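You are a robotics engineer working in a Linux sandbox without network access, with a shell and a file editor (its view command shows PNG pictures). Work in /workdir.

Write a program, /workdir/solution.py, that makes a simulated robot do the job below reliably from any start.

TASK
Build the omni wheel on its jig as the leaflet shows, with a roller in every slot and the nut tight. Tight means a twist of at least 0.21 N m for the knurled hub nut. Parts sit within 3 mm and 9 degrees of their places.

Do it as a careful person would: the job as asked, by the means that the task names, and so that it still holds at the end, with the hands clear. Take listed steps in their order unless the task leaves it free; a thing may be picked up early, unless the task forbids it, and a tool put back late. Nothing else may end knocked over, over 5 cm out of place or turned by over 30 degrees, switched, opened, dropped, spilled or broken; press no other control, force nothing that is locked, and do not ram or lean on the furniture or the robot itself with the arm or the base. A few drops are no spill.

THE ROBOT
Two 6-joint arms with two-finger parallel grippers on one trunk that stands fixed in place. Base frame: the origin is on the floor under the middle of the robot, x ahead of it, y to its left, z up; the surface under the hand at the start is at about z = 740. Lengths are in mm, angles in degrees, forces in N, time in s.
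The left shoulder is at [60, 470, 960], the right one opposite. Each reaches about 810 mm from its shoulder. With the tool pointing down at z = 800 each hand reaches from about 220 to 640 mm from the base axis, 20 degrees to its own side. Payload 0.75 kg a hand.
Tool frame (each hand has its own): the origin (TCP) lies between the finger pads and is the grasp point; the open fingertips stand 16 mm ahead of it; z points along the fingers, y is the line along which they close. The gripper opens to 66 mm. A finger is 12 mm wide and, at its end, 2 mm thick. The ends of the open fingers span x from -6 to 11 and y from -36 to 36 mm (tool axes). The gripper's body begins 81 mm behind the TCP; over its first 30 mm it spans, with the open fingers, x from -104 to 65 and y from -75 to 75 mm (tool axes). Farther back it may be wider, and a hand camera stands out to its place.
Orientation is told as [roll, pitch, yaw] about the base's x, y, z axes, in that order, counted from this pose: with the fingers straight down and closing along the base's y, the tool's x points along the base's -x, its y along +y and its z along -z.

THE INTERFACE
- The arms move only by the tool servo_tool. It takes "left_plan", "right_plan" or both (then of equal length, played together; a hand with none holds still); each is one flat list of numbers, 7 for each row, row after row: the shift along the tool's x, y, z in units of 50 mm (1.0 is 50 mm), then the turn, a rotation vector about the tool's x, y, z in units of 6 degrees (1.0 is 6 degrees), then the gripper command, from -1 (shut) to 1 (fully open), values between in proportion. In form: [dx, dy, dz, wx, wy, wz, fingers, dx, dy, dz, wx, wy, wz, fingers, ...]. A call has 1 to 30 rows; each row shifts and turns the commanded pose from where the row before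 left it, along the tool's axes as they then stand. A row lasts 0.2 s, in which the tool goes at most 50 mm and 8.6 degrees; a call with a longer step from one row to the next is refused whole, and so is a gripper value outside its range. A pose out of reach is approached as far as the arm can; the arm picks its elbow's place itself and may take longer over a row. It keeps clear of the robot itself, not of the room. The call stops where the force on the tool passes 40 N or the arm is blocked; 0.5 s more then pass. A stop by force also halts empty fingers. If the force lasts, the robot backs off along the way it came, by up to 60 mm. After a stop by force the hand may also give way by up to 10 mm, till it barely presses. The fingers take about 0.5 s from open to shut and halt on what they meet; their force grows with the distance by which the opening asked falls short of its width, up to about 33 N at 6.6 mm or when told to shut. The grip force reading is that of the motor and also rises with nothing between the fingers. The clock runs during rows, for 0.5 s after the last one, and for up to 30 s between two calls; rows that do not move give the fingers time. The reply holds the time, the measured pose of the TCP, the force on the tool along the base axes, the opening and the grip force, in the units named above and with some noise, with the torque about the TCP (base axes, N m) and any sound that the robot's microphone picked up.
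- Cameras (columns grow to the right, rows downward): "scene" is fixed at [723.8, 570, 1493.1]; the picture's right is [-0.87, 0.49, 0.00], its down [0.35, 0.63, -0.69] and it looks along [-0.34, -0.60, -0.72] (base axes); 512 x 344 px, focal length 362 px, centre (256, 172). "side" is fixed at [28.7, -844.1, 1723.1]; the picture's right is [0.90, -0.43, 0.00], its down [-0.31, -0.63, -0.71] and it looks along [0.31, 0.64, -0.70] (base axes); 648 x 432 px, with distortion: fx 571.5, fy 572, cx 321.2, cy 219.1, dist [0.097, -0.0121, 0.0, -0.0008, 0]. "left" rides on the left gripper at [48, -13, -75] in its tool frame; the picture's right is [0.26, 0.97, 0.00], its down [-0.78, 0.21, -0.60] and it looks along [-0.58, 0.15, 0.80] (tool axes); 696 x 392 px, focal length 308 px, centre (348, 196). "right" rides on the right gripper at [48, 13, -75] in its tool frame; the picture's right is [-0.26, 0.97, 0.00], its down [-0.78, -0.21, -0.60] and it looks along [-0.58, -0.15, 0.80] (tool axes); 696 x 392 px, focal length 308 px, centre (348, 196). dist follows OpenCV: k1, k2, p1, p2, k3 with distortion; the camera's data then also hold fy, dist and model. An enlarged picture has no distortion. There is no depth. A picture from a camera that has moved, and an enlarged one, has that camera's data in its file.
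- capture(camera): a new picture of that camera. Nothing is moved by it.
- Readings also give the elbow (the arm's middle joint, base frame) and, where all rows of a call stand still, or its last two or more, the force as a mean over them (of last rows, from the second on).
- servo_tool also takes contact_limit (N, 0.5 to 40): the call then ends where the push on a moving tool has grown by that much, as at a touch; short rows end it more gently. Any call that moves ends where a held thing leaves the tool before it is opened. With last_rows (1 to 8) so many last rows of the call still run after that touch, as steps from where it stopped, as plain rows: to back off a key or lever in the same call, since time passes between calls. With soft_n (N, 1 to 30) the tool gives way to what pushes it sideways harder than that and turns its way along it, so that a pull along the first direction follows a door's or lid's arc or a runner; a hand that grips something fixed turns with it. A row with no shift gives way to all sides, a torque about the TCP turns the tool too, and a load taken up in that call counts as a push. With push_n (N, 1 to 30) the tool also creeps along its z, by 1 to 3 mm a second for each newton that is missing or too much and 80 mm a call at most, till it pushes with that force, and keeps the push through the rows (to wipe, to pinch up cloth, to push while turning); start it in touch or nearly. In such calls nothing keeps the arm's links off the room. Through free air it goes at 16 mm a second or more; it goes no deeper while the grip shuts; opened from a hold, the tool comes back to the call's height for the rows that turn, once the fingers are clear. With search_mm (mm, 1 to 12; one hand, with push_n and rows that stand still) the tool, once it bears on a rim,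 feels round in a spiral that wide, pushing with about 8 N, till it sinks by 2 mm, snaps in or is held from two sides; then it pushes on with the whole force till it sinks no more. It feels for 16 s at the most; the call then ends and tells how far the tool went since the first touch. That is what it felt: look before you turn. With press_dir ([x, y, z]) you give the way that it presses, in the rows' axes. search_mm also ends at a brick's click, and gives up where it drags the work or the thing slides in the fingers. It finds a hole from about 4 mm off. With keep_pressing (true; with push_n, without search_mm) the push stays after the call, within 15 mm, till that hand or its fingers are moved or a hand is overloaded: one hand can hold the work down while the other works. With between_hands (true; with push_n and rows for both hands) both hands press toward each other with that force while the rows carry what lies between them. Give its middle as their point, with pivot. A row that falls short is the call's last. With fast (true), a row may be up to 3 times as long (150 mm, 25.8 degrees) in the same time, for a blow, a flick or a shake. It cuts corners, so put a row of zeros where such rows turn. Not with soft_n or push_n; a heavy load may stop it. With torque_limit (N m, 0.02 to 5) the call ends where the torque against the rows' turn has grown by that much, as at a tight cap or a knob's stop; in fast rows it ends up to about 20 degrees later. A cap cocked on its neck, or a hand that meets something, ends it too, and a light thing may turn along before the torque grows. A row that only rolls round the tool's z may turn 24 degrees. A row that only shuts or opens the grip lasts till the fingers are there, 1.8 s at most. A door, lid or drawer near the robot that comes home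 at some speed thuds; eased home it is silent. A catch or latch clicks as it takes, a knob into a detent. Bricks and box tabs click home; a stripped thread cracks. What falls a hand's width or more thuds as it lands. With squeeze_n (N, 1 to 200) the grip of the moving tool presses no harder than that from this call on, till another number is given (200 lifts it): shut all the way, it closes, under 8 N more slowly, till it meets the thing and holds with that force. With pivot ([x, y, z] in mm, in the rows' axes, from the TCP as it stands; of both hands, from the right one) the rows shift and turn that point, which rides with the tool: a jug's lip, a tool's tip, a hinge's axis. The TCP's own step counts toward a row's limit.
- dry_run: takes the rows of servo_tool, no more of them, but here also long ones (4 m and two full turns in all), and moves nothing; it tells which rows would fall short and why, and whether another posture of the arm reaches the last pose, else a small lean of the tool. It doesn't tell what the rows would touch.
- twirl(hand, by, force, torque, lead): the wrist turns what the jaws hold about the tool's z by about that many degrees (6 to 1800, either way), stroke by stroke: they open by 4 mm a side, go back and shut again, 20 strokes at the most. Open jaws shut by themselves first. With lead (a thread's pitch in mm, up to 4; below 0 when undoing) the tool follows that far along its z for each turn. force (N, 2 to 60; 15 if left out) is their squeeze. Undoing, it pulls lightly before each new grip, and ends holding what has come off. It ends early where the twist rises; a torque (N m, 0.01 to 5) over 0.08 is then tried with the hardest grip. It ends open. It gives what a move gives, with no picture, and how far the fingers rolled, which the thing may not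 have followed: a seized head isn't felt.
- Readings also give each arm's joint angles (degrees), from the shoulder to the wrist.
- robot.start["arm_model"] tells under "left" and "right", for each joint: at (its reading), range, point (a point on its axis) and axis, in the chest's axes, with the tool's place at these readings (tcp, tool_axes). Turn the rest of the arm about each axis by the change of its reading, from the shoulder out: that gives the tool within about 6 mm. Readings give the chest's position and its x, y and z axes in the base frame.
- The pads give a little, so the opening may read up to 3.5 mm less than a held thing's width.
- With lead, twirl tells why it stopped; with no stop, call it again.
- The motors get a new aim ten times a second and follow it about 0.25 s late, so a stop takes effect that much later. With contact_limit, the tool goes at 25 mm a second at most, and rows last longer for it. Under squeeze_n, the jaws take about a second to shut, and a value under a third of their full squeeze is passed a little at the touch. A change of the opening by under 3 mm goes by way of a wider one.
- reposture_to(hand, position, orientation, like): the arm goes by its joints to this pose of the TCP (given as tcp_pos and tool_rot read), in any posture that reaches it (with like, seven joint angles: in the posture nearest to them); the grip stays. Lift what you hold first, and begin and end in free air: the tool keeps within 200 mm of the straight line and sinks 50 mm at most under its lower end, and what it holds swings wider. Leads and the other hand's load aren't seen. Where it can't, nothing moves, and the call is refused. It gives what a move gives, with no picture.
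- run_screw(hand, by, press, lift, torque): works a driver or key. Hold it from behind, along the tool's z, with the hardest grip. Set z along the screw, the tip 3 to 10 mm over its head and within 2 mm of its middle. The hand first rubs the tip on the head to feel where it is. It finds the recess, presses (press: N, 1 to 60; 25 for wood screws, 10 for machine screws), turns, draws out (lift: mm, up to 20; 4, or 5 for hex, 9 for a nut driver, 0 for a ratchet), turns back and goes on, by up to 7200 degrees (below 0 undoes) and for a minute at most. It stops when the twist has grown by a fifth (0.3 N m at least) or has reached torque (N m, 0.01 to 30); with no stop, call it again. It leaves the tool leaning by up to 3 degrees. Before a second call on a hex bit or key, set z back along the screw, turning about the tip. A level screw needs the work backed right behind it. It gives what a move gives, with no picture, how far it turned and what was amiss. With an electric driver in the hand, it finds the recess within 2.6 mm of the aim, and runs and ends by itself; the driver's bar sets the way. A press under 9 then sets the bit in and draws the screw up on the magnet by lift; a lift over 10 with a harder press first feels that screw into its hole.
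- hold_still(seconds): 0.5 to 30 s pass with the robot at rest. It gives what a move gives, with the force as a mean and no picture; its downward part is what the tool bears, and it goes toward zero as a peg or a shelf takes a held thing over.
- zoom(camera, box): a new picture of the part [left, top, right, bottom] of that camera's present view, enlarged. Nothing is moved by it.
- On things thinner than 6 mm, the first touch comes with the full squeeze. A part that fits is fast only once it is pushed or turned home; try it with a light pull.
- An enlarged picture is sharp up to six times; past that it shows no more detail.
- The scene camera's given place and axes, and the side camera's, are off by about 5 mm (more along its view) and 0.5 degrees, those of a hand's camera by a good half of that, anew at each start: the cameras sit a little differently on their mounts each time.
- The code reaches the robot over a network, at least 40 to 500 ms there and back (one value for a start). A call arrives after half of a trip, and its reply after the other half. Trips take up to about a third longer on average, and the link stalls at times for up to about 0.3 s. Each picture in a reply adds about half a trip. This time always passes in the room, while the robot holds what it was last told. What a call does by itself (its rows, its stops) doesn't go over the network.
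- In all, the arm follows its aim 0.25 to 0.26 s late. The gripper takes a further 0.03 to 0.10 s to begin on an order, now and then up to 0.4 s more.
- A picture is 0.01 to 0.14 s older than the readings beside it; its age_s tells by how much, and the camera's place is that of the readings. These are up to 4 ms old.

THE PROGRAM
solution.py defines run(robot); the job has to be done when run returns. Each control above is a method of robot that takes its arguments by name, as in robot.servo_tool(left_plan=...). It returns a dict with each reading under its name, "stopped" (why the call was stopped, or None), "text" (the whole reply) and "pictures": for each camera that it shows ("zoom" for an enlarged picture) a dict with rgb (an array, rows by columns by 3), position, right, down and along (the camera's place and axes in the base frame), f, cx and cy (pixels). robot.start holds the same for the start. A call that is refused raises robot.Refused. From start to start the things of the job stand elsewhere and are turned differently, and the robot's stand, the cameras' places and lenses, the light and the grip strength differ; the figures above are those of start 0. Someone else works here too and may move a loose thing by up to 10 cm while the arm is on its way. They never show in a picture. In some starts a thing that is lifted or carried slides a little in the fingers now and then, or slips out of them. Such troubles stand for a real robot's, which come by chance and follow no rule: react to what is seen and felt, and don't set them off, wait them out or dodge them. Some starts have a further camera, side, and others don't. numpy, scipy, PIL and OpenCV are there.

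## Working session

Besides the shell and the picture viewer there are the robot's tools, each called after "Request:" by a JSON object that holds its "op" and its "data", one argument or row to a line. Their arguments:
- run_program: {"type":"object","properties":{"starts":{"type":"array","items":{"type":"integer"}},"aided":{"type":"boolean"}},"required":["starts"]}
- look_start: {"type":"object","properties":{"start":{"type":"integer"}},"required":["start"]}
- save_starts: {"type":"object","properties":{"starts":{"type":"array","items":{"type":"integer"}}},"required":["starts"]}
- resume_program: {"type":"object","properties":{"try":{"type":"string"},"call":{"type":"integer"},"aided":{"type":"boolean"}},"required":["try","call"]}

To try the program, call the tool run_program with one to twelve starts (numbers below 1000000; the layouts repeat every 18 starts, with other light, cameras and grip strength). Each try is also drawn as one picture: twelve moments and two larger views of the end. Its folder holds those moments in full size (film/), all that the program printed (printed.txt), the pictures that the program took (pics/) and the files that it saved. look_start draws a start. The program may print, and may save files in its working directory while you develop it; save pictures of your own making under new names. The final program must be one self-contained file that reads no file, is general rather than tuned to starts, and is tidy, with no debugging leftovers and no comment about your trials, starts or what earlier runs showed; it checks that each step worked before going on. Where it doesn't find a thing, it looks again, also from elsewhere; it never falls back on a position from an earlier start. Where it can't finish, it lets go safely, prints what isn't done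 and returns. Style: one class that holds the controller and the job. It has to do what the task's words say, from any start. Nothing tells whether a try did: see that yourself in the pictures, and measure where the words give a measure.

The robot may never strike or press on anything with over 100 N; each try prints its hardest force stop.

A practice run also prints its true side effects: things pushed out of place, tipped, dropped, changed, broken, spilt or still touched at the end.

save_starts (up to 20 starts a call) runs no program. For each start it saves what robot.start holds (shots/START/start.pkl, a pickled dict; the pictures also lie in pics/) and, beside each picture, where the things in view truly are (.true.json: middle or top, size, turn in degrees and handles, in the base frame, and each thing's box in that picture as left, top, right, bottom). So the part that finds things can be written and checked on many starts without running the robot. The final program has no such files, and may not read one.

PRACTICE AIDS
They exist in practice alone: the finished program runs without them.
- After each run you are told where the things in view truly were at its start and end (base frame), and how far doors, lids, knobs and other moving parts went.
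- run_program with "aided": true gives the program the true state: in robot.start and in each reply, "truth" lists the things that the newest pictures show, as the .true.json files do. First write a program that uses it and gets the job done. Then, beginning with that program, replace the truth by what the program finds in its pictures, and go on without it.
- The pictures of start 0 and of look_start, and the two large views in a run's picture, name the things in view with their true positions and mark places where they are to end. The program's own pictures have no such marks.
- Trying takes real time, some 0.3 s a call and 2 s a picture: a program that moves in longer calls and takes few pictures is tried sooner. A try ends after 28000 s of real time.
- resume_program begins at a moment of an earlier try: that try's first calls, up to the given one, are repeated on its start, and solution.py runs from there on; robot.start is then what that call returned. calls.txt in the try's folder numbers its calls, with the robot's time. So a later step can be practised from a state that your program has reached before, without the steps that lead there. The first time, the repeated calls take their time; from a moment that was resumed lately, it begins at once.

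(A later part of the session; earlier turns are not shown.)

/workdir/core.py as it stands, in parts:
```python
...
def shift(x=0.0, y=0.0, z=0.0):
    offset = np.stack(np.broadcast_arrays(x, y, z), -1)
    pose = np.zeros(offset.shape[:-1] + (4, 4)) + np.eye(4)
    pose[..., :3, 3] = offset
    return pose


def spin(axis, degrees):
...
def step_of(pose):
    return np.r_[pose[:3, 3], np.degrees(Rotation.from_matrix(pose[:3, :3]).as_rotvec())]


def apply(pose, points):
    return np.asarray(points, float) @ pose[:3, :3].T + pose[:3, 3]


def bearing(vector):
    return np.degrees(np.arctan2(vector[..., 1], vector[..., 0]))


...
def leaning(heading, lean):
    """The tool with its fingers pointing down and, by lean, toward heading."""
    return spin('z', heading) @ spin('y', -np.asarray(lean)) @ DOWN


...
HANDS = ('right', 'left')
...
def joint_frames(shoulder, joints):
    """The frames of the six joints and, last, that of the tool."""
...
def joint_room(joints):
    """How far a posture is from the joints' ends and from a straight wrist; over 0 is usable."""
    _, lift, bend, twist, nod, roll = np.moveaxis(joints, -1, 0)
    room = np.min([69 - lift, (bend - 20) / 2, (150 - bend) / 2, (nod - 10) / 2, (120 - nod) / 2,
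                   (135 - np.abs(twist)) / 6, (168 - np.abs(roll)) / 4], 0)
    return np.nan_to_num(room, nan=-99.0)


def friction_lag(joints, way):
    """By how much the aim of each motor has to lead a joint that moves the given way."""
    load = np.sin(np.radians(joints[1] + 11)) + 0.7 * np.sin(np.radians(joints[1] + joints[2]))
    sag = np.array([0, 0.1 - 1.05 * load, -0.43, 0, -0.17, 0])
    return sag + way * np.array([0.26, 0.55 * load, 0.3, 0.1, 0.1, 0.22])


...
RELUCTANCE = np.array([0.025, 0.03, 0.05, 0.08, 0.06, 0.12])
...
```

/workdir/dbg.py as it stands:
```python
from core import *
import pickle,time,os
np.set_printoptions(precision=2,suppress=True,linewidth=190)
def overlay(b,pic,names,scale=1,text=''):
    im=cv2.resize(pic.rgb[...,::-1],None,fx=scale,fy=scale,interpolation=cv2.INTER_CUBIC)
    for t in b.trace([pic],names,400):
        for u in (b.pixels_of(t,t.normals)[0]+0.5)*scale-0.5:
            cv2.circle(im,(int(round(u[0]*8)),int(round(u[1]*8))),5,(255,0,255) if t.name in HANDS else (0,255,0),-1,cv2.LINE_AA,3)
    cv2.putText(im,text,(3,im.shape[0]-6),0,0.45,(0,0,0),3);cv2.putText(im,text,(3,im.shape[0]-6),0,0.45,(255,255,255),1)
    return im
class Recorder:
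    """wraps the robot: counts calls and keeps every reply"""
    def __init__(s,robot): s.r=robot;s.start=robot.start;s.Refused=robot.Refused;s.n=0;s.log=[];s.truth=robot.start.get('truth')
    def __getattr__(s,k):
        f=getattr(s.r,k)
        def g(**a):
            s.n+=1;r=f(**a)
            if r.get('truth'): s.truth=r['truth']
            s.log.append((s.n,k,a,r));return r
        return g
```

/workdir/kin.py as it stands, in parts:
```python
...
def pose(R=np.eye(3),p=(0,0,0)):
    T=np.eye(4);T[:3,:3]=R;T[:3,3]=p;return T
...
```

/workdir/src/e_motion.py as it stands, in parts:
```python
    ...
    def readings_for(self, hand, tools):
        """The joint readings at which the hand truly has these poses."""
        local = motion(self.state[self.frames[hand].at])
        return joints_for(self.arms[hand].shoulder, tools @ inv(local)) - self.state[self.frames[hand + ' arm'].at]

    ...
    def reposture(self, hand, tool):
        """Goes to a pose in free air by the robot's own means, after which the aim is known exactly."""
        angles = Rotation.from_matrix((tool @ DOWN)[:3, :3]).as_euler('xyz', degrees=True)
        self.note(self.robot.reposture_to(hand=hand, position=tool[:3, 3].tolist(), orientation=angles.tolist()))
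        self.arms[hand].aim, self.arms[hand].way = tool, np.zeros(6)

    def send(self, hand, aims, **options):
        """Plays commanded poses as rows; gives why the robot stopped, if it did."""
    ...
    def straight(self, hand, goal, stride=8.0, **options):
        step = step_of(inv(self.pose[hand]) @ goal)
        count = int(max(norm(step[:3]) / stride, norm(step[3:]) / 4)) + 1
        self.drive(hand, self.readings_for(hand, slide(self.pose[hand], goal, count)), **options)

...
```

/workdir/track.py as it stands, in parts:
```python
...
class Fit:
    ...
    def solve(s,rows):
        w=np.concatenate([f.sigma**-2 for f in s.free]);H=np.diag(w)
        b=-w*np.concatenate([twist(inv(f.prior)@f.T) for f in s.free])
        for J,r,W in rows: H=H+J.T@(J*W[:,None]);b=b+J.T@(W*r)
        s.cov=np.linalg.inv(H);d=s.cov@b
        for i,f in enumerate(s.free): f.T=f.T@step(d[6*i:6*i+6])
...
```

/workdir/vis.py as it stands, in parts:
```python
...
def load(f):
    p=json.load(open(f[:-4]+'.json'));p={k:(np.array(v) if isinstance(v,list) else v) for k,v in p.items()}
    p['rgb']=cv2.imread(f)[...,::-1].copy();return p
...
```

Request:
{"op": "run_program", "data": {
  "starts": [18],
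  "aided": true
}}

```text
start 18: the program ran to its end; ended at 90 s after 49 calls; force stops 0; side effects: none; picture: runs/011_start18/film.png
truly, at the start (base frame, mm): hexagon hub middle [530.0, -151.0, 773.0], turned -61.0 degrees; slotted plate middle [632.0, 239.0, 748.0], turned -87.0 degrees; spoked plate middle [648.0, -215.0, 750.0], turned -104.0 degrees; clamp collar middle [387.0, 38.0, 744.0], turned -128.0 degrees; rubber roller middle [393.0, 314.0, 756.0], turned -130.0 degrees; rubber roller middle [363.0, 277.0, 756.0], turned -130.0 degrees; rubber roller middle [332.0, 240.0, 756.0], turned -130.0 degrees; rubber roller middle [437.0, 278.0, 756.0], turned -130.0 degrees; rubber roller middle [406.0, 241.0, 756.0], turned -130.0 degrees; rubber roller middle [375.0, 204.0, 756.0], turned -130.0 degrees; rubber roller middle [445.0, -241.0, 756.0], turned -116.0 degrees; rubber roller middle [424.0, -285.0, 756.0], turned -116.0 degrees; rubber roller middle [403.0, -328.0, 756.0], turned -116.0 degrees; rubber roller middle [495.0, -266.0, 756.0], turned -116.0 degrees; rubber roller middle [474.0, -309.0, 756.0], turned -116.0 degrees; rubber roller middle [454.0, -352.0, 756.0], turned -116.0 degrees
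truly, at the end (base frame, mm): hexagon hub middle [530.0, -151.0, 773.0], turned -61.0 degrees; slotted plate middle [632.0, 239.0, 748.0], turned -87.0 degrees; spoked plate middle [648.0, -215.0, 750.0], turned -104.0 degrees; clamp collar middle [387.0, 38.0, 744.0], turned -128.0 degrees; rubber roller middle [393.0, 314.0, 756.0], turned -130.0 degrees; rubber roller middle [363.0, 277.0, 756.0], turned -130.0 degrees; rubber roller middle [332.0, 240.0, 756.0], turned -130.0 degrees; rubber roller middle [437.0, 278.0, 756.0], turned -130.0 degrees; rubber roller middle [406.0, 241.0, 756.0], turned -130.0 degrees; rubber roller middle [375.0, 204.0, 756.0], turned -130.0 degrees; rubber roller middle [445.0, -241.0, 756.0], turned -116.0 degrees; rubber roller middle [424.0, -285.0, 756.0], turned -116.0 degrees; rubber roller middle [403.0, -328.0, 756.0], turned -116.0 degrees; rubber roller middle [495.0, -266.0, 756.0], turned -116.0 degrees; rubber roller middle [474.0, -309.0, 756.0], turned -116.0 degrees; rubber roller middle [454.0, -352.0, 756.0], turned -116.0 degrees
 ]
 [ -0.15  -0.58  -0.27  -0.02  -0.18  -0.3   -3.3   -0.4   -8.8 ]
 [ -0.22  -0.56  -0.38  -0.1   -0.21  -0.12  -4.4    0.    -9.4 ]]
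8rows
[[ -0.21  -0.64  -0.27  -0.09  -0.14  -0.04  -3.8    0.2   -9.4 ]
 [ -0.23  -0.74  -0.22  -0.32  -0.45   0.21  -5.     0.3  -10.7 ]
 [ -0.15  -0.41  -0.62  -0.37   0.04   0.24  -4.2   -0.3   -8.8 ]
 [ -0.29  -0.51  -0.48  -0.07  -0.26  -0.28  -5.3    0.2   -9.6 ]
 [ -0.27  -0.54  -0.42  -0.02  -0.28  -0.22  -4.9   -0.    -9.6 ]
 [ -0.25  -0.4   -0.66  -0.35  -0.03   0.4   -5.2    0.2   -9.1 ]]
ease
[[ -0.26  -0.48  -0.55  -0.31  -0.16  -0.06  -5.3    0.3   -9.5 ]
 [ -0.22  -0.53  -0.54  -0.2   -0.21   0.39  -5.    -0.3  -10.1 ]
 [ -0.27  -0.53  -0.52  -0.41  -0.16   0.25  -5.5    0.6   -9.8 ]
 [ -0.38  -0.36  -0.59   0.22  -0.14  -0.09  -5.5    0.5   -8.5 ]
 [ -0.32  -0.24  -0.87  -0.42   0.11   0.32  -6.     0.7   -8.4 ]
 [ -0.29  -0.34  -0.61  -0.48  -0.08   0.45  -5.6    1.    -8.  ]]
repo
[[-0.29 -0.53 -0.21  0.18 -0.25 -0.5  -4.    0.5  -8.1 ]
 [-0.24 -0.61 -0.05  0.01 -0.37 -0.34 -3.7   0.6  -8.  ]
 [-0.14 -0.59 -0.18 -0.42 -0.14  0.01 -3.3   0.5  -8.1 ]
 [-0.13 -0.5  -0.37 -0.58 -0.18  0.49 -4.1   0.2  -8.4 ]
 [-0.19 -0.61 -0.13 -0.2  -0.33 -0.13 -3.8   0.4  -8.4 ]
 [-0.22 -0.6  -0.21 -0.15 -0.05 -0.01 -3.5   0.8  -8.3 ]]
repo same
[[ -0.16  -0.65  -0.36  -0.14   0.05   0.13  -3.3   -0.1   -9.7 ]
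 [ -0.12  -0.67  -0.37  -0.34   0.05   0.33  -3.3   -0.2  -10.  ]
 [ -0.13  -0.62  -0.53  -0.26   0.18   0.19  -3.5   -0.4  -10.3 ]
 [ -0.13  -0.63  -0.57  -0.28   0.23   0.22  -3.5   -0.5  -10.6 ]]
tiny
[[ -0.12  -0.68  -0.48  -0.22   0.09   0.16  -3.5   -0.6  -10.8 ]
 [ -0.13  -0.62  -0.66  -0.25   0.22   0.2   -3.8   -0.8  -11.2 ]
 [ -0.12  -0.63  -0.7   -0.26   0.26   0.22  -3.8   -0.9  -11.4 ]
 [ -0.11  -0.63  -0.74  -0.28   0.31   0.25  -3.8   -1.   -11.7 ]
 [ -0.11  -0.73  -0.51  -0.2    0.08   0.17  -3.6   -0.9  -11.7 ]
 [ -0.11  -0.67  -0.68  -0.12  -0.01   0.12  -4.2   -1.6  -12.3 ]]
roll
[[ -0.1   -0.66  -0.71  -0.14   0.02   0.14  -4.2   -1.7  -12.4 ]
 [ -0.1   -0.75  -0.66   0.27  -0.38  -0.34  -4.6   -3.   -14.  ]
 [ -0.1   -0.77  -0.57   0.09  -0.29   0.05  -4.3   -2.3  -13.3 ]
 [ -0.09  -0.75  -0.67   0.04   0.1    0.27  -3.6   -2.   -13.  ]
 [ -0.11  -0.83  -0.52   0.18  -0.47   0.14  -4.6   -2.6  -14.  ]
 [ -0.09  -0.85  -0.52  -0.11  -0.4    0.3   -4.7   -2.2  -14.  ]
 [ -0.08  -0.76  -0.65   0.11  -0.21   0.3   -4.2   -2.6  -13.6 ]
 [ -0.04  -0.84  -0.5    0.14  -0.18   0.06  -3.3   -2.6  -13.4 ]]
```

```bash
cd /workdir && cat runs/011_start18/printed.txt
```

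```text
3.799999999999997
1row
[[ -0.19  -0.51  -0.2   -0.08  -0.45  -0.14  -4.    -0.1   -8.  ]
 [ -0.13  -0.54  -0.3   -0.18  -0.12  -0.08  -3.2   -0.3   -8.4 ]
 [ -0.18  -0.61  -0.35  -0.05   0.03   0.13  -3.3   -0.1   -9.3 ]
 [ -0.05  -0.75  -0.14  -0.    -0.24  -0.14  -2.4   -1.2  -10.  ]
 [ -0.15  -0.58  -0.27  -0.02  -0.18  -0.3   -3.3   -0.4   -8.8 ]
 [ -0.22  -0.56  -0.38  -0.1   -0.21  -0.12  -4.4    0.    -9.4 ]]
8rows
[[ -0.21  -0.64  -0.27  -0.09  -0.14  -0.04  -3.8    0.2   -9.4 ]
 [ -0.23  -0.74  -0.22  -0.32  -0.45   0.21  -5.     0.3  -10.7 ]
 [ -0.15  -0.41  -0.62  -0.37   0.04   0.24  -4.2   -0.3   -8.8 ]
 [ -0.29  -0.51  -0.48  -0.07  -0.26  -0.28  -5.3    0.2   -9.6 ]
 [ -0.27  -0.54  -0.42  -0.02  -0.28  -0.22  -4.9   -0.    -9.6 ]
 [ -0.25  -0.4   -0.66  -0.35  -0.03   0.4   -5.2    0.2   -9.1 ]]
ease
[[ -0.26  -0.48  -0.55  -0.31  -0.16  -0.06  -5.3    0.3   -9.5 ]
 [ -0.22  -0.53  -0.54  -0.2   -0.21   0.39  -5.    -0.3  -10.1 ]
 [ -0.27  -0.53  -0.52  -0.41  -0.16   0.25  -5.5    0.6   -9.8 ]
 [ -0.38  -0.36  -0.59   0.22  -0.14  -0.09  -5.5    0.5   -8.5 ]
 [ -0.32  -0.24  -0.87  -0.42   0.11   0.32  -6.     0.7   -8.4 ]
 [ -0.29  -0.34  -0.61  -0.48  -0.08   0.45  -5.6    1.    -8.  ]]
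repo
[[-0.29 -0.53 -0.21  0.18 -0.25 -0.5  -4.    0.5  -8.1 ]
 [-0.24 -0.61 -0.05  0.01 -0.37 -0.34 -3.7   0.6  -8.  ]
 [-0.14 -0.59 -0.18 -0.42 -0.14  0.01 -3.3   0.5  -8.1 ]
 [-0.13 -0.5  -0.37 -0.58 -0.18  0.49 -4.1   0.2  -8.4 ]
 [-0.19 -0.61 -0.13 -0.2  -0.33 -0.13 -3.8   0.4  -8.4 ]
 [-0.22 -0.6  -0.21 -0.15 -0.05 -0.01 -3.5   0.8  -8.3 ]]
repo same
[[ -0.16  -0.65  -0.36  -0.14   0.05   0.13  -3.3   -0.1   -9.7 ]
 [ -0.12  -0.67  -0.37  -0.34   0.05   0.33  -3.3   -0.2  -10.  ]
 [ -0.13  -0.62  -0.53  -0.26   0.18   0.19  -3.5   -0.4  -10.3 ]
 [ -0.13  -0.63  -0.57  -0.28   0.23   0.22  -3.5   -0.5  -10.6 ]]
tiny
[[ -0.12  -0.68  -0.48  -0.22   0.09   0.16  -3.5   -0.6  -10.8 ]
 [ -0.13  -0.62  -0.66  -0.25   0.22   0.2   -3.8   -0.8  -11.2 ]
 [ -0.12  -0.63  -0.7   -0.26   0.26   0.22  -3.8   -0.9  -11.4 ]
 [ -0.11  -0.63  -0.74  -0.28   0.31   0.25  -3.8   -1.   -11.7 ]
 [ -0.11  -0.73  -0.51  -0.2    0.08   0.17  -3.6   -0.9  -11.7 ]
 [ -0.11  -0.67  -0.68  -0.12  -0.01   0.12  -4.2   -1.6  -12.3 ]]
roll
[[ -0.1   -0.66  -0.71  -0.14   0.02   0.14  -4.2   -1.7  -12.4 ]
 [ -0.1   -0.75  -0.66   0.27  -0.38  -0.34  -4.6   -3.   -14.  ]
 [ -0.1   -0.77  -0.57   0.09  -0.29   0.05  -4.3   -2.3  -13.3 ]
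 [ -0.09  -0.75  -0.67   0.04   0.1    0.27  -3.6   -2.   -13.  ]
 [ -0.11  -0.83  -0.52   0.18  -0.47   0.14  -4.6   -2.6  -14.  ]
 [ -0.09  -0.85  -0.52  -0.11  -0.4    0.3   -4.7   -2.2  -14.  ]
 [ -0.08  -0.76  -0.65   0.11  -0.21   0.3   -4.2   -2.6  -13.6 ]
 [ -0.04  -0.84  -0.5    0.14  -0.18   0.06  -3.3   -2.6  -13.4 ]]
```

```bash
cd /workdir && cat > solution.py <<'EOF'
import sys;sys.path.insert(0,'/workdir')
from dbg import *
class B(WheelBuilder):
    def felt(self,hand,change,lam):
        L=self.lever[hand][:,self.frames[hand+' arm'].at].copy();L[:3]+=np.cross(L[3:].T,apply(self.pose[hand],(3,0,12))).T
        L=L*np.array([1,1,self.v['wz'],*[self.v['wr']*57.3]*3])[:,None];N=L.T@L
        return np.linalg.solve(N+lam**2*np.eye(6),N@change)
    def drive(self, hand, path, rest=1, learn=True, **options):
        arm=self.arms[hand];v=self.v
        if hasattr(arm,'wish'):
            off=arm.joints-arm.wish
            if np.abs(off).max()<2: path=path+(off-self.felt(hand,off,v['lam']))
        def aim_for(joints):
            return joints+friction_lag(joints,arm.way*v['play'])+arm.trim[arm.way.astype(int)+1,np.arange(6)]
        aims,mark=[],arm.joints
        for joints in path:
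            moving=np.abs(joints-mark)>RELUCTANCE*v['rel']
            way=np.where(moving,np.sign(joints-mark),arm.way)
            reverses,arm.way=(way!=arm.way).any(),way
            if reverses and not aims and v['pre']: aims.append(aim_for(arm.joints))
            mark=np.where(moving,joints,mark);aims.append(aim_for(joints))
        self.send(hand,joint_frames(arm.shoulder,np.array(aims+aims[-1:]*rest))[-1])
        miss=np.clip(self.felt(hand,path[-1]-arm.joints,v['lam']),-0.6,0.6)
        arm.trim+=miss*np.where(np.arange(-1,2)[:,None]==arm.way,v['g'],v['g']*v['share'])
def run(robot):
    R=Recorder(robot);b=B(R);rng=np.random.default_rng(3);S={'right':1,'left':-1};out={}
    home={h:shift(300,-330*S[h],1000)@leaning(30*S[h],0) for h in HANDS}
    base=dict(lam=1.0,wz=0.7,wr=1.0,play=1.,rel=1.,pre=True,g=0.35,share=0.6)
    V={'damp':base,'nopre':{**base,'pre':False},'lowplay':{**base,'pre':False,'play':np.array([1,1,0.5,0,0,0.5])},'rel2':{**base,'pre':False,'rel':np.array([1.5,4,3,2,2,2]),'lam':1.5}}
    def go(h,T):
        q0,q1=b.arms[h].joints,b.readings_for(h,T);n=int(np.abs((q1-q0)/[3,3,4,6,6,7]).max())+2
        t=np.linspace(0,1,n+1)[1:,None];t=t*t*(3-2*t)*0.5+t*0.5
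        b.drive(h,q0+(q1-q0)*t,rest=2);b.arms[h].wish=q1
    def st(h,T,stride=8):
        b.straight(h,T,stride);b.arms[h].wish=b.readings_for(h,T)
    for h in HANDS: b.reposture(h,home[h])
    for h in HANDS:
        n=0
        while n<5:
            P=np.array([rng.uniform(520,590),-S[h]*rng.uniform(-20,40),rng.uniform(850,870)])
            T0=shift(*P)@leaning(bearing(P-b.arms[h].shoulder)+rng.uniform(-20,20),rng.uniform(35,42))@spin('z',rng.uniform(-40,40))
            if joint_room(b.readings_for(h,T0))<5: continue
            n+=1
            for name,b.v in V.items():
                go(h,shift(rng.normal(0,15),rng.normal(0,15),30)@T0);T=T0;E=[];b.straight(h,T);b.arms[h].wish=b.readings_for(h,T)
                def e(): E.append(np.r_[apply(T,(3,0,12))-apply(b.pose[h],(3,0,12)),norm(step_of(inv(T)@b.pose[h])[3:])])
                e()
                for k in range(3): st(h,T);e()
                for k in range(3): T=shift(z=-4)@T;st(h,T,4.5);e()
                out.setdefault(name,[]).append(E)
        go(h,home[h])
    pickle.dump((R.start,R.log,out),open('log.pkl','wb'))
EOF
```

```text
(no output)
```

Request:
{"op": "run_program", "data": {
  "starts": [18,19],
  "aided": true
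}}

```text
start 18: the program ran to its end; ended at 484 s after 324 calls; force stops 0; side effects: none; picture: runs/012_start18/film.png
truly, at the start (base frame, mm): hexagon hub middle [530.0, -151.0, 773.0], turned -61.0 degrees; slotted plate middle [632.0, 239.0, 748.0], turned -87.0 degrees; spoked plate middle [648.0, -215.0, 750.0], turned -104.0 degrees; clamp collar middle [387.0, 38.0, 744.0], turned -128.0 degrees; rubber roller middle [393.0, 314.0, 756.0], turned -130.0 degrees; rubber roller middle [363.0, 277.0, 756.0], turned -130.0 degrees; rubber roller middle [332.0, 240.0, 756.0], turned -130.0 degrees; rubber roller middle [437.0, 278.0, 756.0], turned -130.0 degrees; rubber roller middle [406.0, 241.0, 756.0], turned -130.0 degrees; rubber roller middle [375.0, 204.0, 756.0], turned -130.0 degrees; rubber roller middle [445.0, -241.0, 756.0], turned -116.0 degrees; rubber roller middle [424.0, -285.0, 756.0], turned -116.0 degrees; rubber roller middle [403.0, -328.0, 756.0], turned -116.0 degrees; rubber roller middle [495.0, -266.0, 756.0], turned -116.0 degrees; rubber roller middle [474.0, -309.0, 756.0], turned -116.0 degrees; rubber roller middle [454.0, -352.0, 756.0], turned -116.0 degrees
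truly, at the end (base frame, mm): hexagon hub middle [530.0, -151.0, 773.0], turned -61.0 degrees; slotted plate middle [632.0, 239.0, 748.0], turned -87.0 degrees; spoked plate middle [648.0, -215.0, 750.0], turned -104.0 degrees; clamp collar middle [387.0, 38.0, 744.0], turned -128.0 degrees; rubber roller middle [393.0, 314.0, 756.0], turned -130.0 degrees; rubber roller middle [363.0, 277.0, 756.0], turned -130.0 degrees; rubber roller middle [332.0, 240.0, 756.0], turned -130.0 degrees; rubber roller middle [437.0, 278.0, 756.0], turned -130.0 degrees; rubber roller middle [406.0, 241.0, 756.0], turned -130.0 degrees; rubber roller middle [375.0, 204.0, 756.0], turned -130.0 degrees; rubber roller middle [445.0, -241.0, 756.0], turned -116.0 degrees; rubber roller middle [424.0, -285.0, 756.0], turned -116.0 degrees; rubber roller middle [403.0, -328.0, 756.0], turned -116.0 degrees; rubber roller middle [495.0, -266.0, 756.0], turned -116.0 degrees; rubber roller middle [474.0, -309.0, 756.0], turned -116.0 degrees; rubber roller middle [454.0, -352.0, 756.0], turned -116.0 degrees

start 19: the program ran to its end; ended at 524 s after 324 calls; force stops 0; side effects: none; picture: runs/012_start19/film.png
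truly, at the start (base frame, mm): hexagon hub middle [428.0, -129.0, 773.0], turned -112.0 degrees; slotted plate middle [628.0, 200.0, 748.0], turned -78.0 degrees; spoked plate middle [648.0, -190.0, 750.0], turned -95.0 degrees; clamp collar middle [468.0, 49.0, 744.0], turned -93.0 degrees; rubber roller middle [415.0, 299.0, 756.0], turned -72.0 degrees; rubber roller middle [430.0, 253.0, 756.0], turned -72.0 degrees; rubber roller middle [445.0, 207.0, 756.0], turned -72.0 degrees; rubber roller middle [468.0, 316.0, 756.0], turned -72.0 degrees; rubber roller middle [483.0, 271.0, 756.0], turned -72.0 degrees; rubber roller middle [498.0, 225.0, 756.0], turned -72.0 degrees; rubber roller middle [435.0, -243.0, 756.0], turned -90.0 degrees; rubber roller middle [435.0, -291.0, 756.0], turned -90.0 degrees; rubber roller middle [435.0, -339.0, 756.0], turned -90.0 degrees; rubber roller middle [491.0, -244.0, 756.0], turned -90.0 degrees; rubber roller middle [491.0, -292.0, 756.0], turned -90.0 degrees; rubber roller middle [491.0, -340.0, 756.0], turned -90.0 degrees
truly, at the end (base frame, mm): hexagon hub middle [428.0, -129.0, 773.0], turned -112.0 degrees; slotted plate middle [628.0, 200.0, 748.0], turned -78.0 degrees; spoked plate middle [648.0, -190.0, 750.0], turned -95.0 degrees; clamp collar middle [468.0, 49.0, 744.0], turned -93.0 degrees; rubber roller middle [415.0, 299.0, 756.0], turned -72.0 degrees; rubber roller middle [430.0, 253.0, 756.0], turned -72.0 degrees; rubber roller middle [445.0, 207.0, 756.0], turned -72.0 degrees; rubber roller middle [468.0, 316.0, 756.0], turned -72.0 degrees; rubber roller middle [483.0, 271.0, 756.0], turned -72.0 degrees; rubber roller middle [498.0, 225.0, 756.0], turned -72.0 degrees; rubber roller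 middle [435.0, -243.0, 756.0], turned -90.0 degrees; rubber roller middle [435.0, -291.0, 756.0], turned -90.0 degrees; rubber roller middle [435.0, -339.0, 756.0], turned -90.0 degrees; rubber roller middle [491.0, -244.0, 756.0], turned -90.0 degrees; rubber roller middle [491.0, -292.0, 756.0], turned -90.0 degrees; rubber roller middle [491.0, -340.0, 756.0], turned -90.0 degrees
```

```bash
cd /workdir && cat > t2.py <<'EOF'
from dbg import *
import sys,glob
O=[pickle.load(open(f,'rb'))[2] for f in glob.glob(f'runs/{sys.argv[1]}_*/log.pkl')]
for k in O[0]:
    A=np.concatenate([o[k] for o in O]);h=norm(A[...,:2],axis=2)
    print(k,'rms',np.sqrt((h**2).mean(0)),'all',np.percentile(h[:,1:],[50,90]),'z',np.sqrt((A[...,2]**2).mean(0)),'rot',np.percentile(A[...,3],[50,90]))
EOF
python3 t2.py 012
```

```text
damp rms [1.3  0.95 0.69 0.62 0.88 0.93 0.81] all [0.65 1.21] z [1.05 0.94 0.74 0.61 1.67 1.64 1.31] rot [0.45 0.76]
nopre rms [1.32 0.88 0.84 0.76 0.86 0.69 0.81] all [0.65 1.3 ] z [1.38 1.18 1.01 1.04 1.25 1.16 0.94] rot [0.36 0.67]
lowplay rms [1.4  0.96 0.84 0.85 0.89 0.91 1.14] all [0.69 1.56] z [1.78 1.27 1.32 1.82 1.83 1.54 2.11] rot [0.48 0.82]
rel2 rms [1.03 1.11 0.85 0.87 0.72 0.72 0.76] all [0.63 1.25] z [1.3  1.28 1.07 1.51 0.79 1.02 1.01] rot [0.44 0.8 ]
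```

```bash
cd /workdir && ls && wc -l src/*.py && cat dev.py && cat src/a_geometry.py
```

```text
__pycache__
core.py
dbg.py
dev.py
kin.py
mont.py
old
parts.py
pics
runs
shapefit.py
shots
solution.py
src
start0
t1.py
t2.py
track.py
v
vis.py
  126 src/a_geometry.py
  148 src/b_models.py
  102 src/c_pictures.py
  221 src/d_filter.py
   91 src/e_motion.py
  688 total
"""development helpers: build core.py, overlays"""
import glob,sys,os,pickle,time
def build():
    s=''.join(open(f).read() for f in sorted(glob.glob('/workdir/src/*.py')))
    open('/workdir/core.py','w').write(s);return s
if __name__=='__main__': build()
"""Builds the omni wheel on its jig: hub, slotted plate, rollers, spoked plate, collar and nut.

Models of the parts and of the fingers are fitted to the edges in the pictures. One filter holds
the errors of both arms and of the cameras together with the poses of all parts, so that every
picture also calibrates the arm that took it. While one hand works on the jig, the other watches.
Lengths are in mm and angles in degrees.
"""
from types import SimpleNamespace as Record

import cv2
import numpy as np
from numpy.linalg import inv, norm
from scipy.spatial.transform import Rotation

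# ------------------------------------------------------------------------------------- geometry

DOWN = np.diag([-1.0, 1.0, -1.0, 1.0])


def shift(x=0.0, y=0.0, z=0.0):
    offset = np.stack(np.broadcast_arrays(x, y, z), -1)
    pose = np.zeros(offset.shape[:-1] + (4, 4)) + np.eye(4)
    pose[..., :3, 3] = offset
    return pose


def spin(axis, degrees):
    i, j = {'x': (1, 2), 'y': (2, 0), 'z': (0, 1)}[axis]
    angle = np.radians(degrees)
    pose = np.zeros(np.shape(angle) + (4, 4)) + np.eye(4)
    pose[..., i, i] = pose[..., j, j] = np.cos(angle)
    pose[..., j, i], pose[..., i, j] = np.sin(angle), -np.sin(angle)
    return pose


def motion(step):
    """The pose for a shift and a rotation vector."""
    pose = shift(*step[:3])
    pose[:3, :3] = Rotation.from_rotvec(np.radians(step[3:])).as_matrix()
    return pose


def step_of(pose):
    return np.r_[pose[:3, 3], np.degrees(Rotation.from_matrix(pose[:3, :3]).as_rotvec())]


def apply(pose, points):
    return np.asarray(points, float) @ pose[:3, :3].T + pose[:3, 3]


def bearing(vector):
    return np.degrees(np.arctan2(vector[..., 1], vector[..., 0]))


def tilt(pose):
    return np.degrees(np.arccos(np.clip(pose[2, 2], -1, 1)))


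def wrap(angle, period=360.0):
    return (angle + period / 2) % period - period / 2


def leaning(heading, lean):
    """The tool with its fingers pointing down and, by lean, toward heading."""
    return spin('z', heading) @ spin('y', -np.asarray(lean)) @ DOWN


def combinations(*axes):
    return [grid.ravel() for grid in np.meshgrid(*axes, indexing='ij')]


def slide(start, end, count):
    """Poses on the straight way from start to end, without start."""
    step = step_of(inv(start) @ end)
    return np.array([start @ motion(step * (k + 1) / count) for k in range(count)])


# ------------------------------------------------------------------------------------- the arms

HANDS = ('right', 'left')
OTHER = {'right': 'left', 'left': 'right'}
SHOULDER = {'right': np.array([60.0, -470.0, 0.0]), 'left': np.array([60.0, 470.0, 0.0])}
JOINT_AXES = 'zyyzyz'
LINKS = [shift(), shift(), shift(60, 0, 300), shift(z=300), shift(), shift()]
HAND_LENGTH = 199.5
FULLY_OPEN = 66.0


def joint_frames(shoulder, joints):
    """The frames of the six joints and, last, that of the tool."""
    frames, pose = [], shift(*shoulder)
    for link, axis, angle in zip(LINKS, JOINT_AXES, np.moveaxis(joints, -1, 0)):
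        pose = pose @ link @ spin(axis, angle)
        frames.append(pose)
    return frames + [pose @ shift(z=HAND_LENGTH)]


def joints_for(shoulder, tool):
    """Joint angles with the elbow up; NaN where the pose is out of reach."""
    wrist = tool[..., :3, 3] - HAND_LENGTH * tool[..., :3, 2] - shoulder
    out, up = norm(wrist[..., :2], axis=-1), wrist[..., 2]
    upper, kink = np.hypot(60, 300), np.arctan2(60, 300)
    cosine = (out ** 2 + up ** 2 - upper ** 2 - 300 ** 2) / (600 * upper)
    bend = np.arccos(np.where(np.abs(cosine) < 1, cosine, np.nan))
    lift = np.arctan2(out, up) - np.arctan2(300 * np.sin(bend), upper + 300 * np.cos(bend)) - kink
    arm = [bearing(wrist), np.degrees(lift), np.degrees(bend + kink)]
    rest = spin('y', -arm[1] - arm[2]) @ spin('z', -arm[0]) @ tool
    return np.stack(arm + [bearing(rest[..., :2, 2]),
                           np.degrees(np.arccos(np.clip(rest[..., 2, 2], -1, 1))),
                           bearing(rest[..., 2, :2] * [-1, 1])], -1)


def joint_room(joints):
    """How far a posture is from the joints' ends and from a straight wrist; over 0 is usable."""
    _, lift, bend, twist, nod, roll = np.moveaxis(joints, -1, 0)
    room = np.min([69 - lift, (bend - 20) / 2, (150 - bend) / 2, (nod - 10) / 2, (120 - nod) / 2,
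                   (135 - np.abs(twist)) / 6, (168 - np.abs(roll)) / 4], 0)
    return np.nan_to_num(room, nan=-99.0)


def friction_lag(joints, way):
    """By how much the aim of each motor has to lead a joint that moves the given way."""
    load = np.sin(np.radians(joints[1] + 11)) + 0.7 * np.sin(np.radians(joints[1] + joints[2]))
    sag = np.array([0, 0.1 - 1.05 * load, -0.43, 0, -0.17, 0])
    return sag + way * np.array([0.26, 0.55 * load, 0.3, 0.1, 0.1, 0.22])
```

```bash
cd /workdir && cat src/b_models.py src/c_pictures.py
```

```text
# ------------------------------------------------------------------------------------- the models

def ring(radius, z, count=32):
    angle = np.arange(count) * 2 * np.pi / count
    return np.c_[radius * np.cos(angle), radius * np.sin(angle), np.full(count, float(z))]


def hexagon(across_flats, z):
    return ring(across_flats / np.sqrt(3), z, 6)


def rectangle(x0, x1, y0, y1, z):
    return np.array([[x0, y0, z], [x1, y0, z], [x1, y1, z], [x0, y1, z]], float)


def loft(rings, hollow=False):
    """Corners and triangles of a skin over counter-clockwise rings that run up its outside."""
    n, m = len(rings[0]), len(rings)
    faces = []
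    for k in range(m if hollow else m - 1):
        low, high = k * n, (k + 1) % m * n
        for i in range(n):
            j = (i + 1) % n
            faces += [(low + i, low + j, high + j), (low + i, high + j, high + i)]
    if not hollow:
        top = (m - 1) * n
        for i in range(1, n - 1):
            faces += [(0, i + 1, i), (top, top + i, top + i + 1)]
    return np.concatenate(rings), np.array(faces)


def lathe(profile, count=32, hollow=False):
    return loft([ring(radius, z, count) for radius, z in profile], hollow)


def prism(profile, hollow=False):
    return loft([hexagon(across_flats, z) for across_flats, z in profile], hollow)


def block(x0, x1, y0, y1, z0, z1):
    return loft([rectangle(x0, x1, y0, y1, z) for z in (z0, z1)])


def placed(pose, solid):
    return apply(pose, solid[0]), solid[1]


def mesh(solids, spacing=3.0):
    """Joins solids, and lists their edges and points spread over their surface."""
    starts = np.cumsum([0] + [len(corners) for corners, _ in solids])
    corners = np.concatenate([corners for corners, _ in solids])
    faces = np.concatenate([faces + start for (_, faces), start in zip(solids, starts)])
    a, b, c = corners[faces].transpose(1, 0, 2)
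    normals = np.cross(b - a, c - a)
    areas = norm(normals, axis=1) + 1e-12
    normals /= areas[:, None]
    edges = np.sort(np.c_[faces.ravel(), np.roll(faces, -1, 1).ravel()], 1)
    order = np.lexsort(edges.T)
    edges, sides = edges[order][::2], (order // 3).reshape(-1, 2)
    flatness = (normals[sides[:, 0]] * normals[sides[:, 1]]).sum(1)
    bent = flatness < 0.99995
    rng = np.random.default_rng(0)
    chosen = rng.choice(len(faces), int(areas.sum() / 2 / spacing ** 2), p=areas / areas.sum())
    skin = (corners[faces[chosen]] * rng.dirichlet([1, 1, 1], len(chosen))[..., None]).sum(1)
    cloud = np.concatenate([corners, skin])
    cloud = cloud[np.unique(np.round(cloud / spacing * 2), axis=0, return_index=True)[1]]
    middle = (corners.min(0) + corners.max(0)) / 2
    return Record(corners=corners, faces=faces, normals=normals, levels=(normals * a).sum(1),
                  edges=edges[bent], sides=sides[bent], sharp=flatness[bent] < 0.91, skin=skin,
                  cloud=cloud, middle=middle, radius=norm(corners - middle, axis=1).max())


def teeth(solid):
    return [placed(spin('z', 15 + 30 * k), solid) for k in range(12)]


def slotted_tooth():
    """A tooth whose two posts form the notch for the rollers' pins."""
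    sections = [(37, 4.95, 0), (46.5, 4.95, 0), (46.51, 16, 1), (48.4, 16, 1), (49.8, 13.9, 0),
                (49.81, 9.85, 0), (55.79, 9.85, 0), (55.8, 13.9, 0), (57.2, 16, 1), (59, 16, 1)]
    rings = []
    for r, top, chamfered in sections:
        half = 5.43 + 0.268 * (r - 50)
        narrow, shoulder = (half - 1.13, 13.9) if chamfered else (half - 0.01, top - 0.01)
        rings.append(np.array([[r, -half, 0], [r, half, 0], [r, half, shoulder], [r, narrow, top],
                               [r, -narrow, top], [r, -half, shoulder]]))
    return loft(rings)


def spoked_tooth():
    return loft([np.array([[r, -half, 0], [r, half, 0], [r, half, 7.4], [r, -half, 7.4]])
                 for r, half in ((39.8, 2.57), (59, 7.64))])


def roller():
    tyre = lathe([(5, -6.9), (9.3, -6), (10, -2), (10, 2), (9.3, 6), (5, 6.9)], 24)
    bush, pin = lathe([(4.5, -7), (4.5, 7)], 16), lathe([(2, -11), (2, 11)], 16)
    return [placed(spin('y', 90), solid) for solid in (tyre, bush, pin)]


def finger_pair(width, sections):
    """Both fingers, from sections of z and of the corners' x and y."""
    rings = [np.array([[x0, y0 + width / 2, z], [x1, y0 + width / 2, z],
                       [x2, y1 + width / 2, z], [x3, y1 + width / 2, z]])
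             for z, x0, x1, x2, x3, y0, y1 in sections]
    return [loft(rings), loft([(corners * [1, -1, 1])[::-1] for corners in rings])]


FINGER = [(-72, -23, 23, 23, -23, 4.5, 27), (-45, -30, 30, 30, -30, 4.3, 28),
          (-22, -14.3, 20.5, 15.7, -18, 3.2, 17.7), (16, -2.45, 8.5, 7.8, -2.45, 0.05, 1.45)]
HAND_BODY = [block(-23, 28, -75, 75, -97, -72), block(-40, 12, -22, 22, -130, -97),
             block(38, 66, -27, 27, -94, -71), block(-10, 55, -27, 27, -125, -85),
             block(-120, -40, -22, 22, -133, -90), block(-38, 38, -38, 38, -230, -130)]


def hand_solids(width):
    """The gripper as convex solids; the last two are the fingers' ends."""
    return HAND_BODY + [s for k in range(3) for s in finger_pair(width, FINGER[k:k + 2])]


def hull_planes(solid):
    """Rows of normal and level for the planes that bound a convex solid."""
    a, b, c = solid[0][solid[1]].transpose(1, 0, 2)
    normals = np.cross(b - a, c - a)
    normals = np.unique(np.round(normals / norm(normals, axis=1)[:, None], 3) + 0.0, axis=0)
    return np.c_[normals, (solid[0] @ normals.T).max(0)]


BOARD = 6.0
KINDS = {
    'jig': Record(solids=[prism([(68, BOARD), (68, 15.6), (30.9, 15.6), (28.7, 13.8), (28.7, BOARD)],
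                                hollow=True)],
                  period=60),
    'hub': Record(solids=[prism([(28, 0), (28, 9.4)]), prism([(16, 9.4), (16, 40.7), (10.3, 45.5)]),
                          lathe([(3.9, 45.5), (3.9, 65.8), (3, 66.5)], 20)],
                  period=60),
    'slotted plate': Record(solids=[lathe([(40, 0), (40, 4)], 48), *teeth(slotted_tooth()),
                                    prism([(29.2, 4), (29.2, 16), (16.75, 16), (16.75, 4)], hollow=True)],
                            period=60),
    'roller': Record(solids=roller(), period=180),
    'spoked plate': Record(solids=[lathe([(40, 3.3), (40, 7.4)], 48), *teeth(spoked_tooth()),
                                   lathe([(16, 7.4), (16, 19.5), (9.9, 19.5), (9.9, 7.4)], hollow=True)],
                           period=30),
    'collar': Record(solids=[lathe([(15, 0), (15, 7.5), (14.5, 8), (5, 8), (4.5, 7.5), (4.5, 0)], hollow=True)],
                     period=0),
    'nut': Record(solids=[lathe([(15, 0), (15, 10), (4.4, 10), (4.4, 0)], hollow=True)], period=0),
}


# ------------------------------------------------------------------------------------- pictures

def camera_pose(shot):
    u, _, v = np.linalg.svd(np.array([shot['right'], shot['down'], shot['along']], float).T)
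    pose = shift(*shot['position'])
    pose[:3, :3] = u @ v
    return pose


def picture_from(shot, camera):
    rgb = np.asarray(shot['rgb'])
    tones = cv2.GaussianBlur(np.sqrt(rgb.astype(np.float32) + 4) * 16, (0, 0), 0.7)
    return Record(camera=camera, rgb=rgb, tones=tones, f=shot['f'], size=np.array(rgb.shape[1::-1]),
                  centre=np.array([shot['cx'], shot['cy']]) - 0.5, grain=None)


def project(picture, points):
    return points[..., :2] / np.maximum(points[..., 2:], 1.0) * picture.f + picture.centre


def in_frame(picture, pixels, margin=3):
    return ((pixels > margin) & (pixels < picture.size - 1 - margin)).all(-1)


def lookup(image, pixels):
    pixels = pixels.astype(np.float32)
    return cv2.remap(image, pixels[..., 0], pixels[..., 1], cv2.INTER_LINEAR,
                     borderMode=cv2.BORDER_REPLICATE)


def hidden(points, scene):
    """Which points lie behind a mesh of the scene; all is in the camera's frame."""
    behind = np.zeros(len(points), bool)
    ranges = norm(points, axis=1)
    probes = (points * (1 - 0.25 / ranges)[:, None]).astype(np.float32)
    for model, pose in scene:
        near = norm(np.cross(points, apply(pose, model.middle)), axis=1) < model.radius * ranges
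        near = np.flatnonzero(near & ~behind)
        if not len(near):
            continue
        facing = model.normals @ inv(pose)[:3, 3] - model.levels > 1e-3
        a, b, c = apply(pose, model.corners)[model.faces[facing]].transpose(1, 0, 2)
        volume = (a * np.cross(b, c)).sum(1)
        solid = np.abs(volume) > 1e-6
        u, v, w = [probes[near] @ (np.cross(p, q)[solid].T / volume[solid]).astype(np.float32)
                   for p, q in ((b, c), (c, a), (a, b))]
        behind[near] = ((np.minimum(np.minimum(u, v), w) > 0) & (u + v + w > 1)).any(1)
    return behind


def outline(picture, model, pose, scene, count=500):
    """Points on the model's visible edges, and the edges' normals in the picture."""
    facing = (model.normals @ inv(pose)[:3, 3] - model.levels > 0)[model.sides]
    ends = model.corners[model.edges[(facing[:, 0] != facing[:, 1]) | (facing[:, 0] & model.sharp)]]
    ends = ends[(apply(pose, ends)[..., 2] > 20).all(1)]
    along = np.diff(project(picture, apply(pose, ends)), axis=1)[:, 0]
    lengths = norm(along, axis=1)
    marks = np.r_[0, np.cumsum(lengths)]
    stride = max(4.0, marks[-1] / (3 * count))
    at = np.arange(stride / 2, marks[-1], stride)
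    edge = np.searchsorted(marks, at) - 1
    share = ((at - marks[edge]) / lengths[edge])[:, None]
    points = ends[edge, 0] * (1 - share) + ends[edge, 1] * share
    seen = in_frame(picture, project(picture, apply(pose, points)))
    seen[seen] = ~hidden(apply(pose, points[seen]), scene)
    return points[seen], (along[edge] / lengths[edge, None])[seen][:, ::-1] * [-1, 1]


def edge_peaks(picture, pixels, normals, reach):
    """Offsets and strengths of the four strongest edges that cross each normal."""
    steps = np.arange(-reach - 1, reach + 1.01, 0.5)
    lines = pixels[:, None] + steps[:, None] * normals[:, None]
    tangents = normals[:, None, ::-1] * [-1, 1]
    tones = sum(lookup(picture.tones, lines + k * tangents) for k in (-1.5, 0, 1.5)) / 3
    slope = norm(tones[:, 2:] - tones[:, :-2], axis=2)
    before, here, after = slope[:, :-2], slope[:, 1:-1], slope[:, 2:]
    strengths = np.where((here >= before) & (here > after) & (here > 2.5), here, 0)
    offsets = steps[2:-2] + 0.25 * (before - after) / np.minimum(before - 2 * here + after, -1e-6)
    best = np.argsort(-strengths, 1)[:, :4]
    return np.take_along_axis(offsets, best, 1), np.take_along_axis(strengths, best, 1)


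def best_shift(picture, pixels, normals, spread):
    """The shift that lays an outline best on edges of its direction, given the shift's spread."""
    if picture.grain is None:
        tones = cv2.GaussianBlur(picture.tones, (0, 0), 1.5)
        dx, dy = cv2.Sobel(tones, cv2.CV_32F, 1, 0) / 8, cv2.Sobel(tones, cv2.CV_32F, 0, 1) / 8
        xx, yy, xy = (dx * dx).sum(2), (dy * dy).sum(2), (dx * dy).sum(2)
        picture.grain = [cv2.GaussianBlur(part / (xx + yy + 16), (0, 0), 1.5)
                         for part in (xx - yy, 2 * xy)]
    reach = int(min(3.5 * np.sqrt(np.diag(spread).max()), 200)) + 1
    side = 2 * reach + 1
    cosines, sines = [np.pad(part, reach) for part in picture.grain]
    score = np.zeros((side, side), np.float32)
    for (u, v), (nx, ny) in zip(np.round(pixels).astype(int), normals.astype(np.float32)):
        score += (nx * nx - ny * ny) * cosines[v:v + side, u:u + side]
        score += 2 * nx * ny * sines[v:v + side, u:u + side]
    shifts = np.stack(np.meshgrid(*[np.arange(-reach, reach + 1)] * 2), -1).reshape(-1, 2)
    score = score.ravel() / len(pixels) * (1 - 0.025 * ((shifts @ inv(spread)) * shifts).sum(1)).clip(0)
    return shifts[score.argmax()], score.max()
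```

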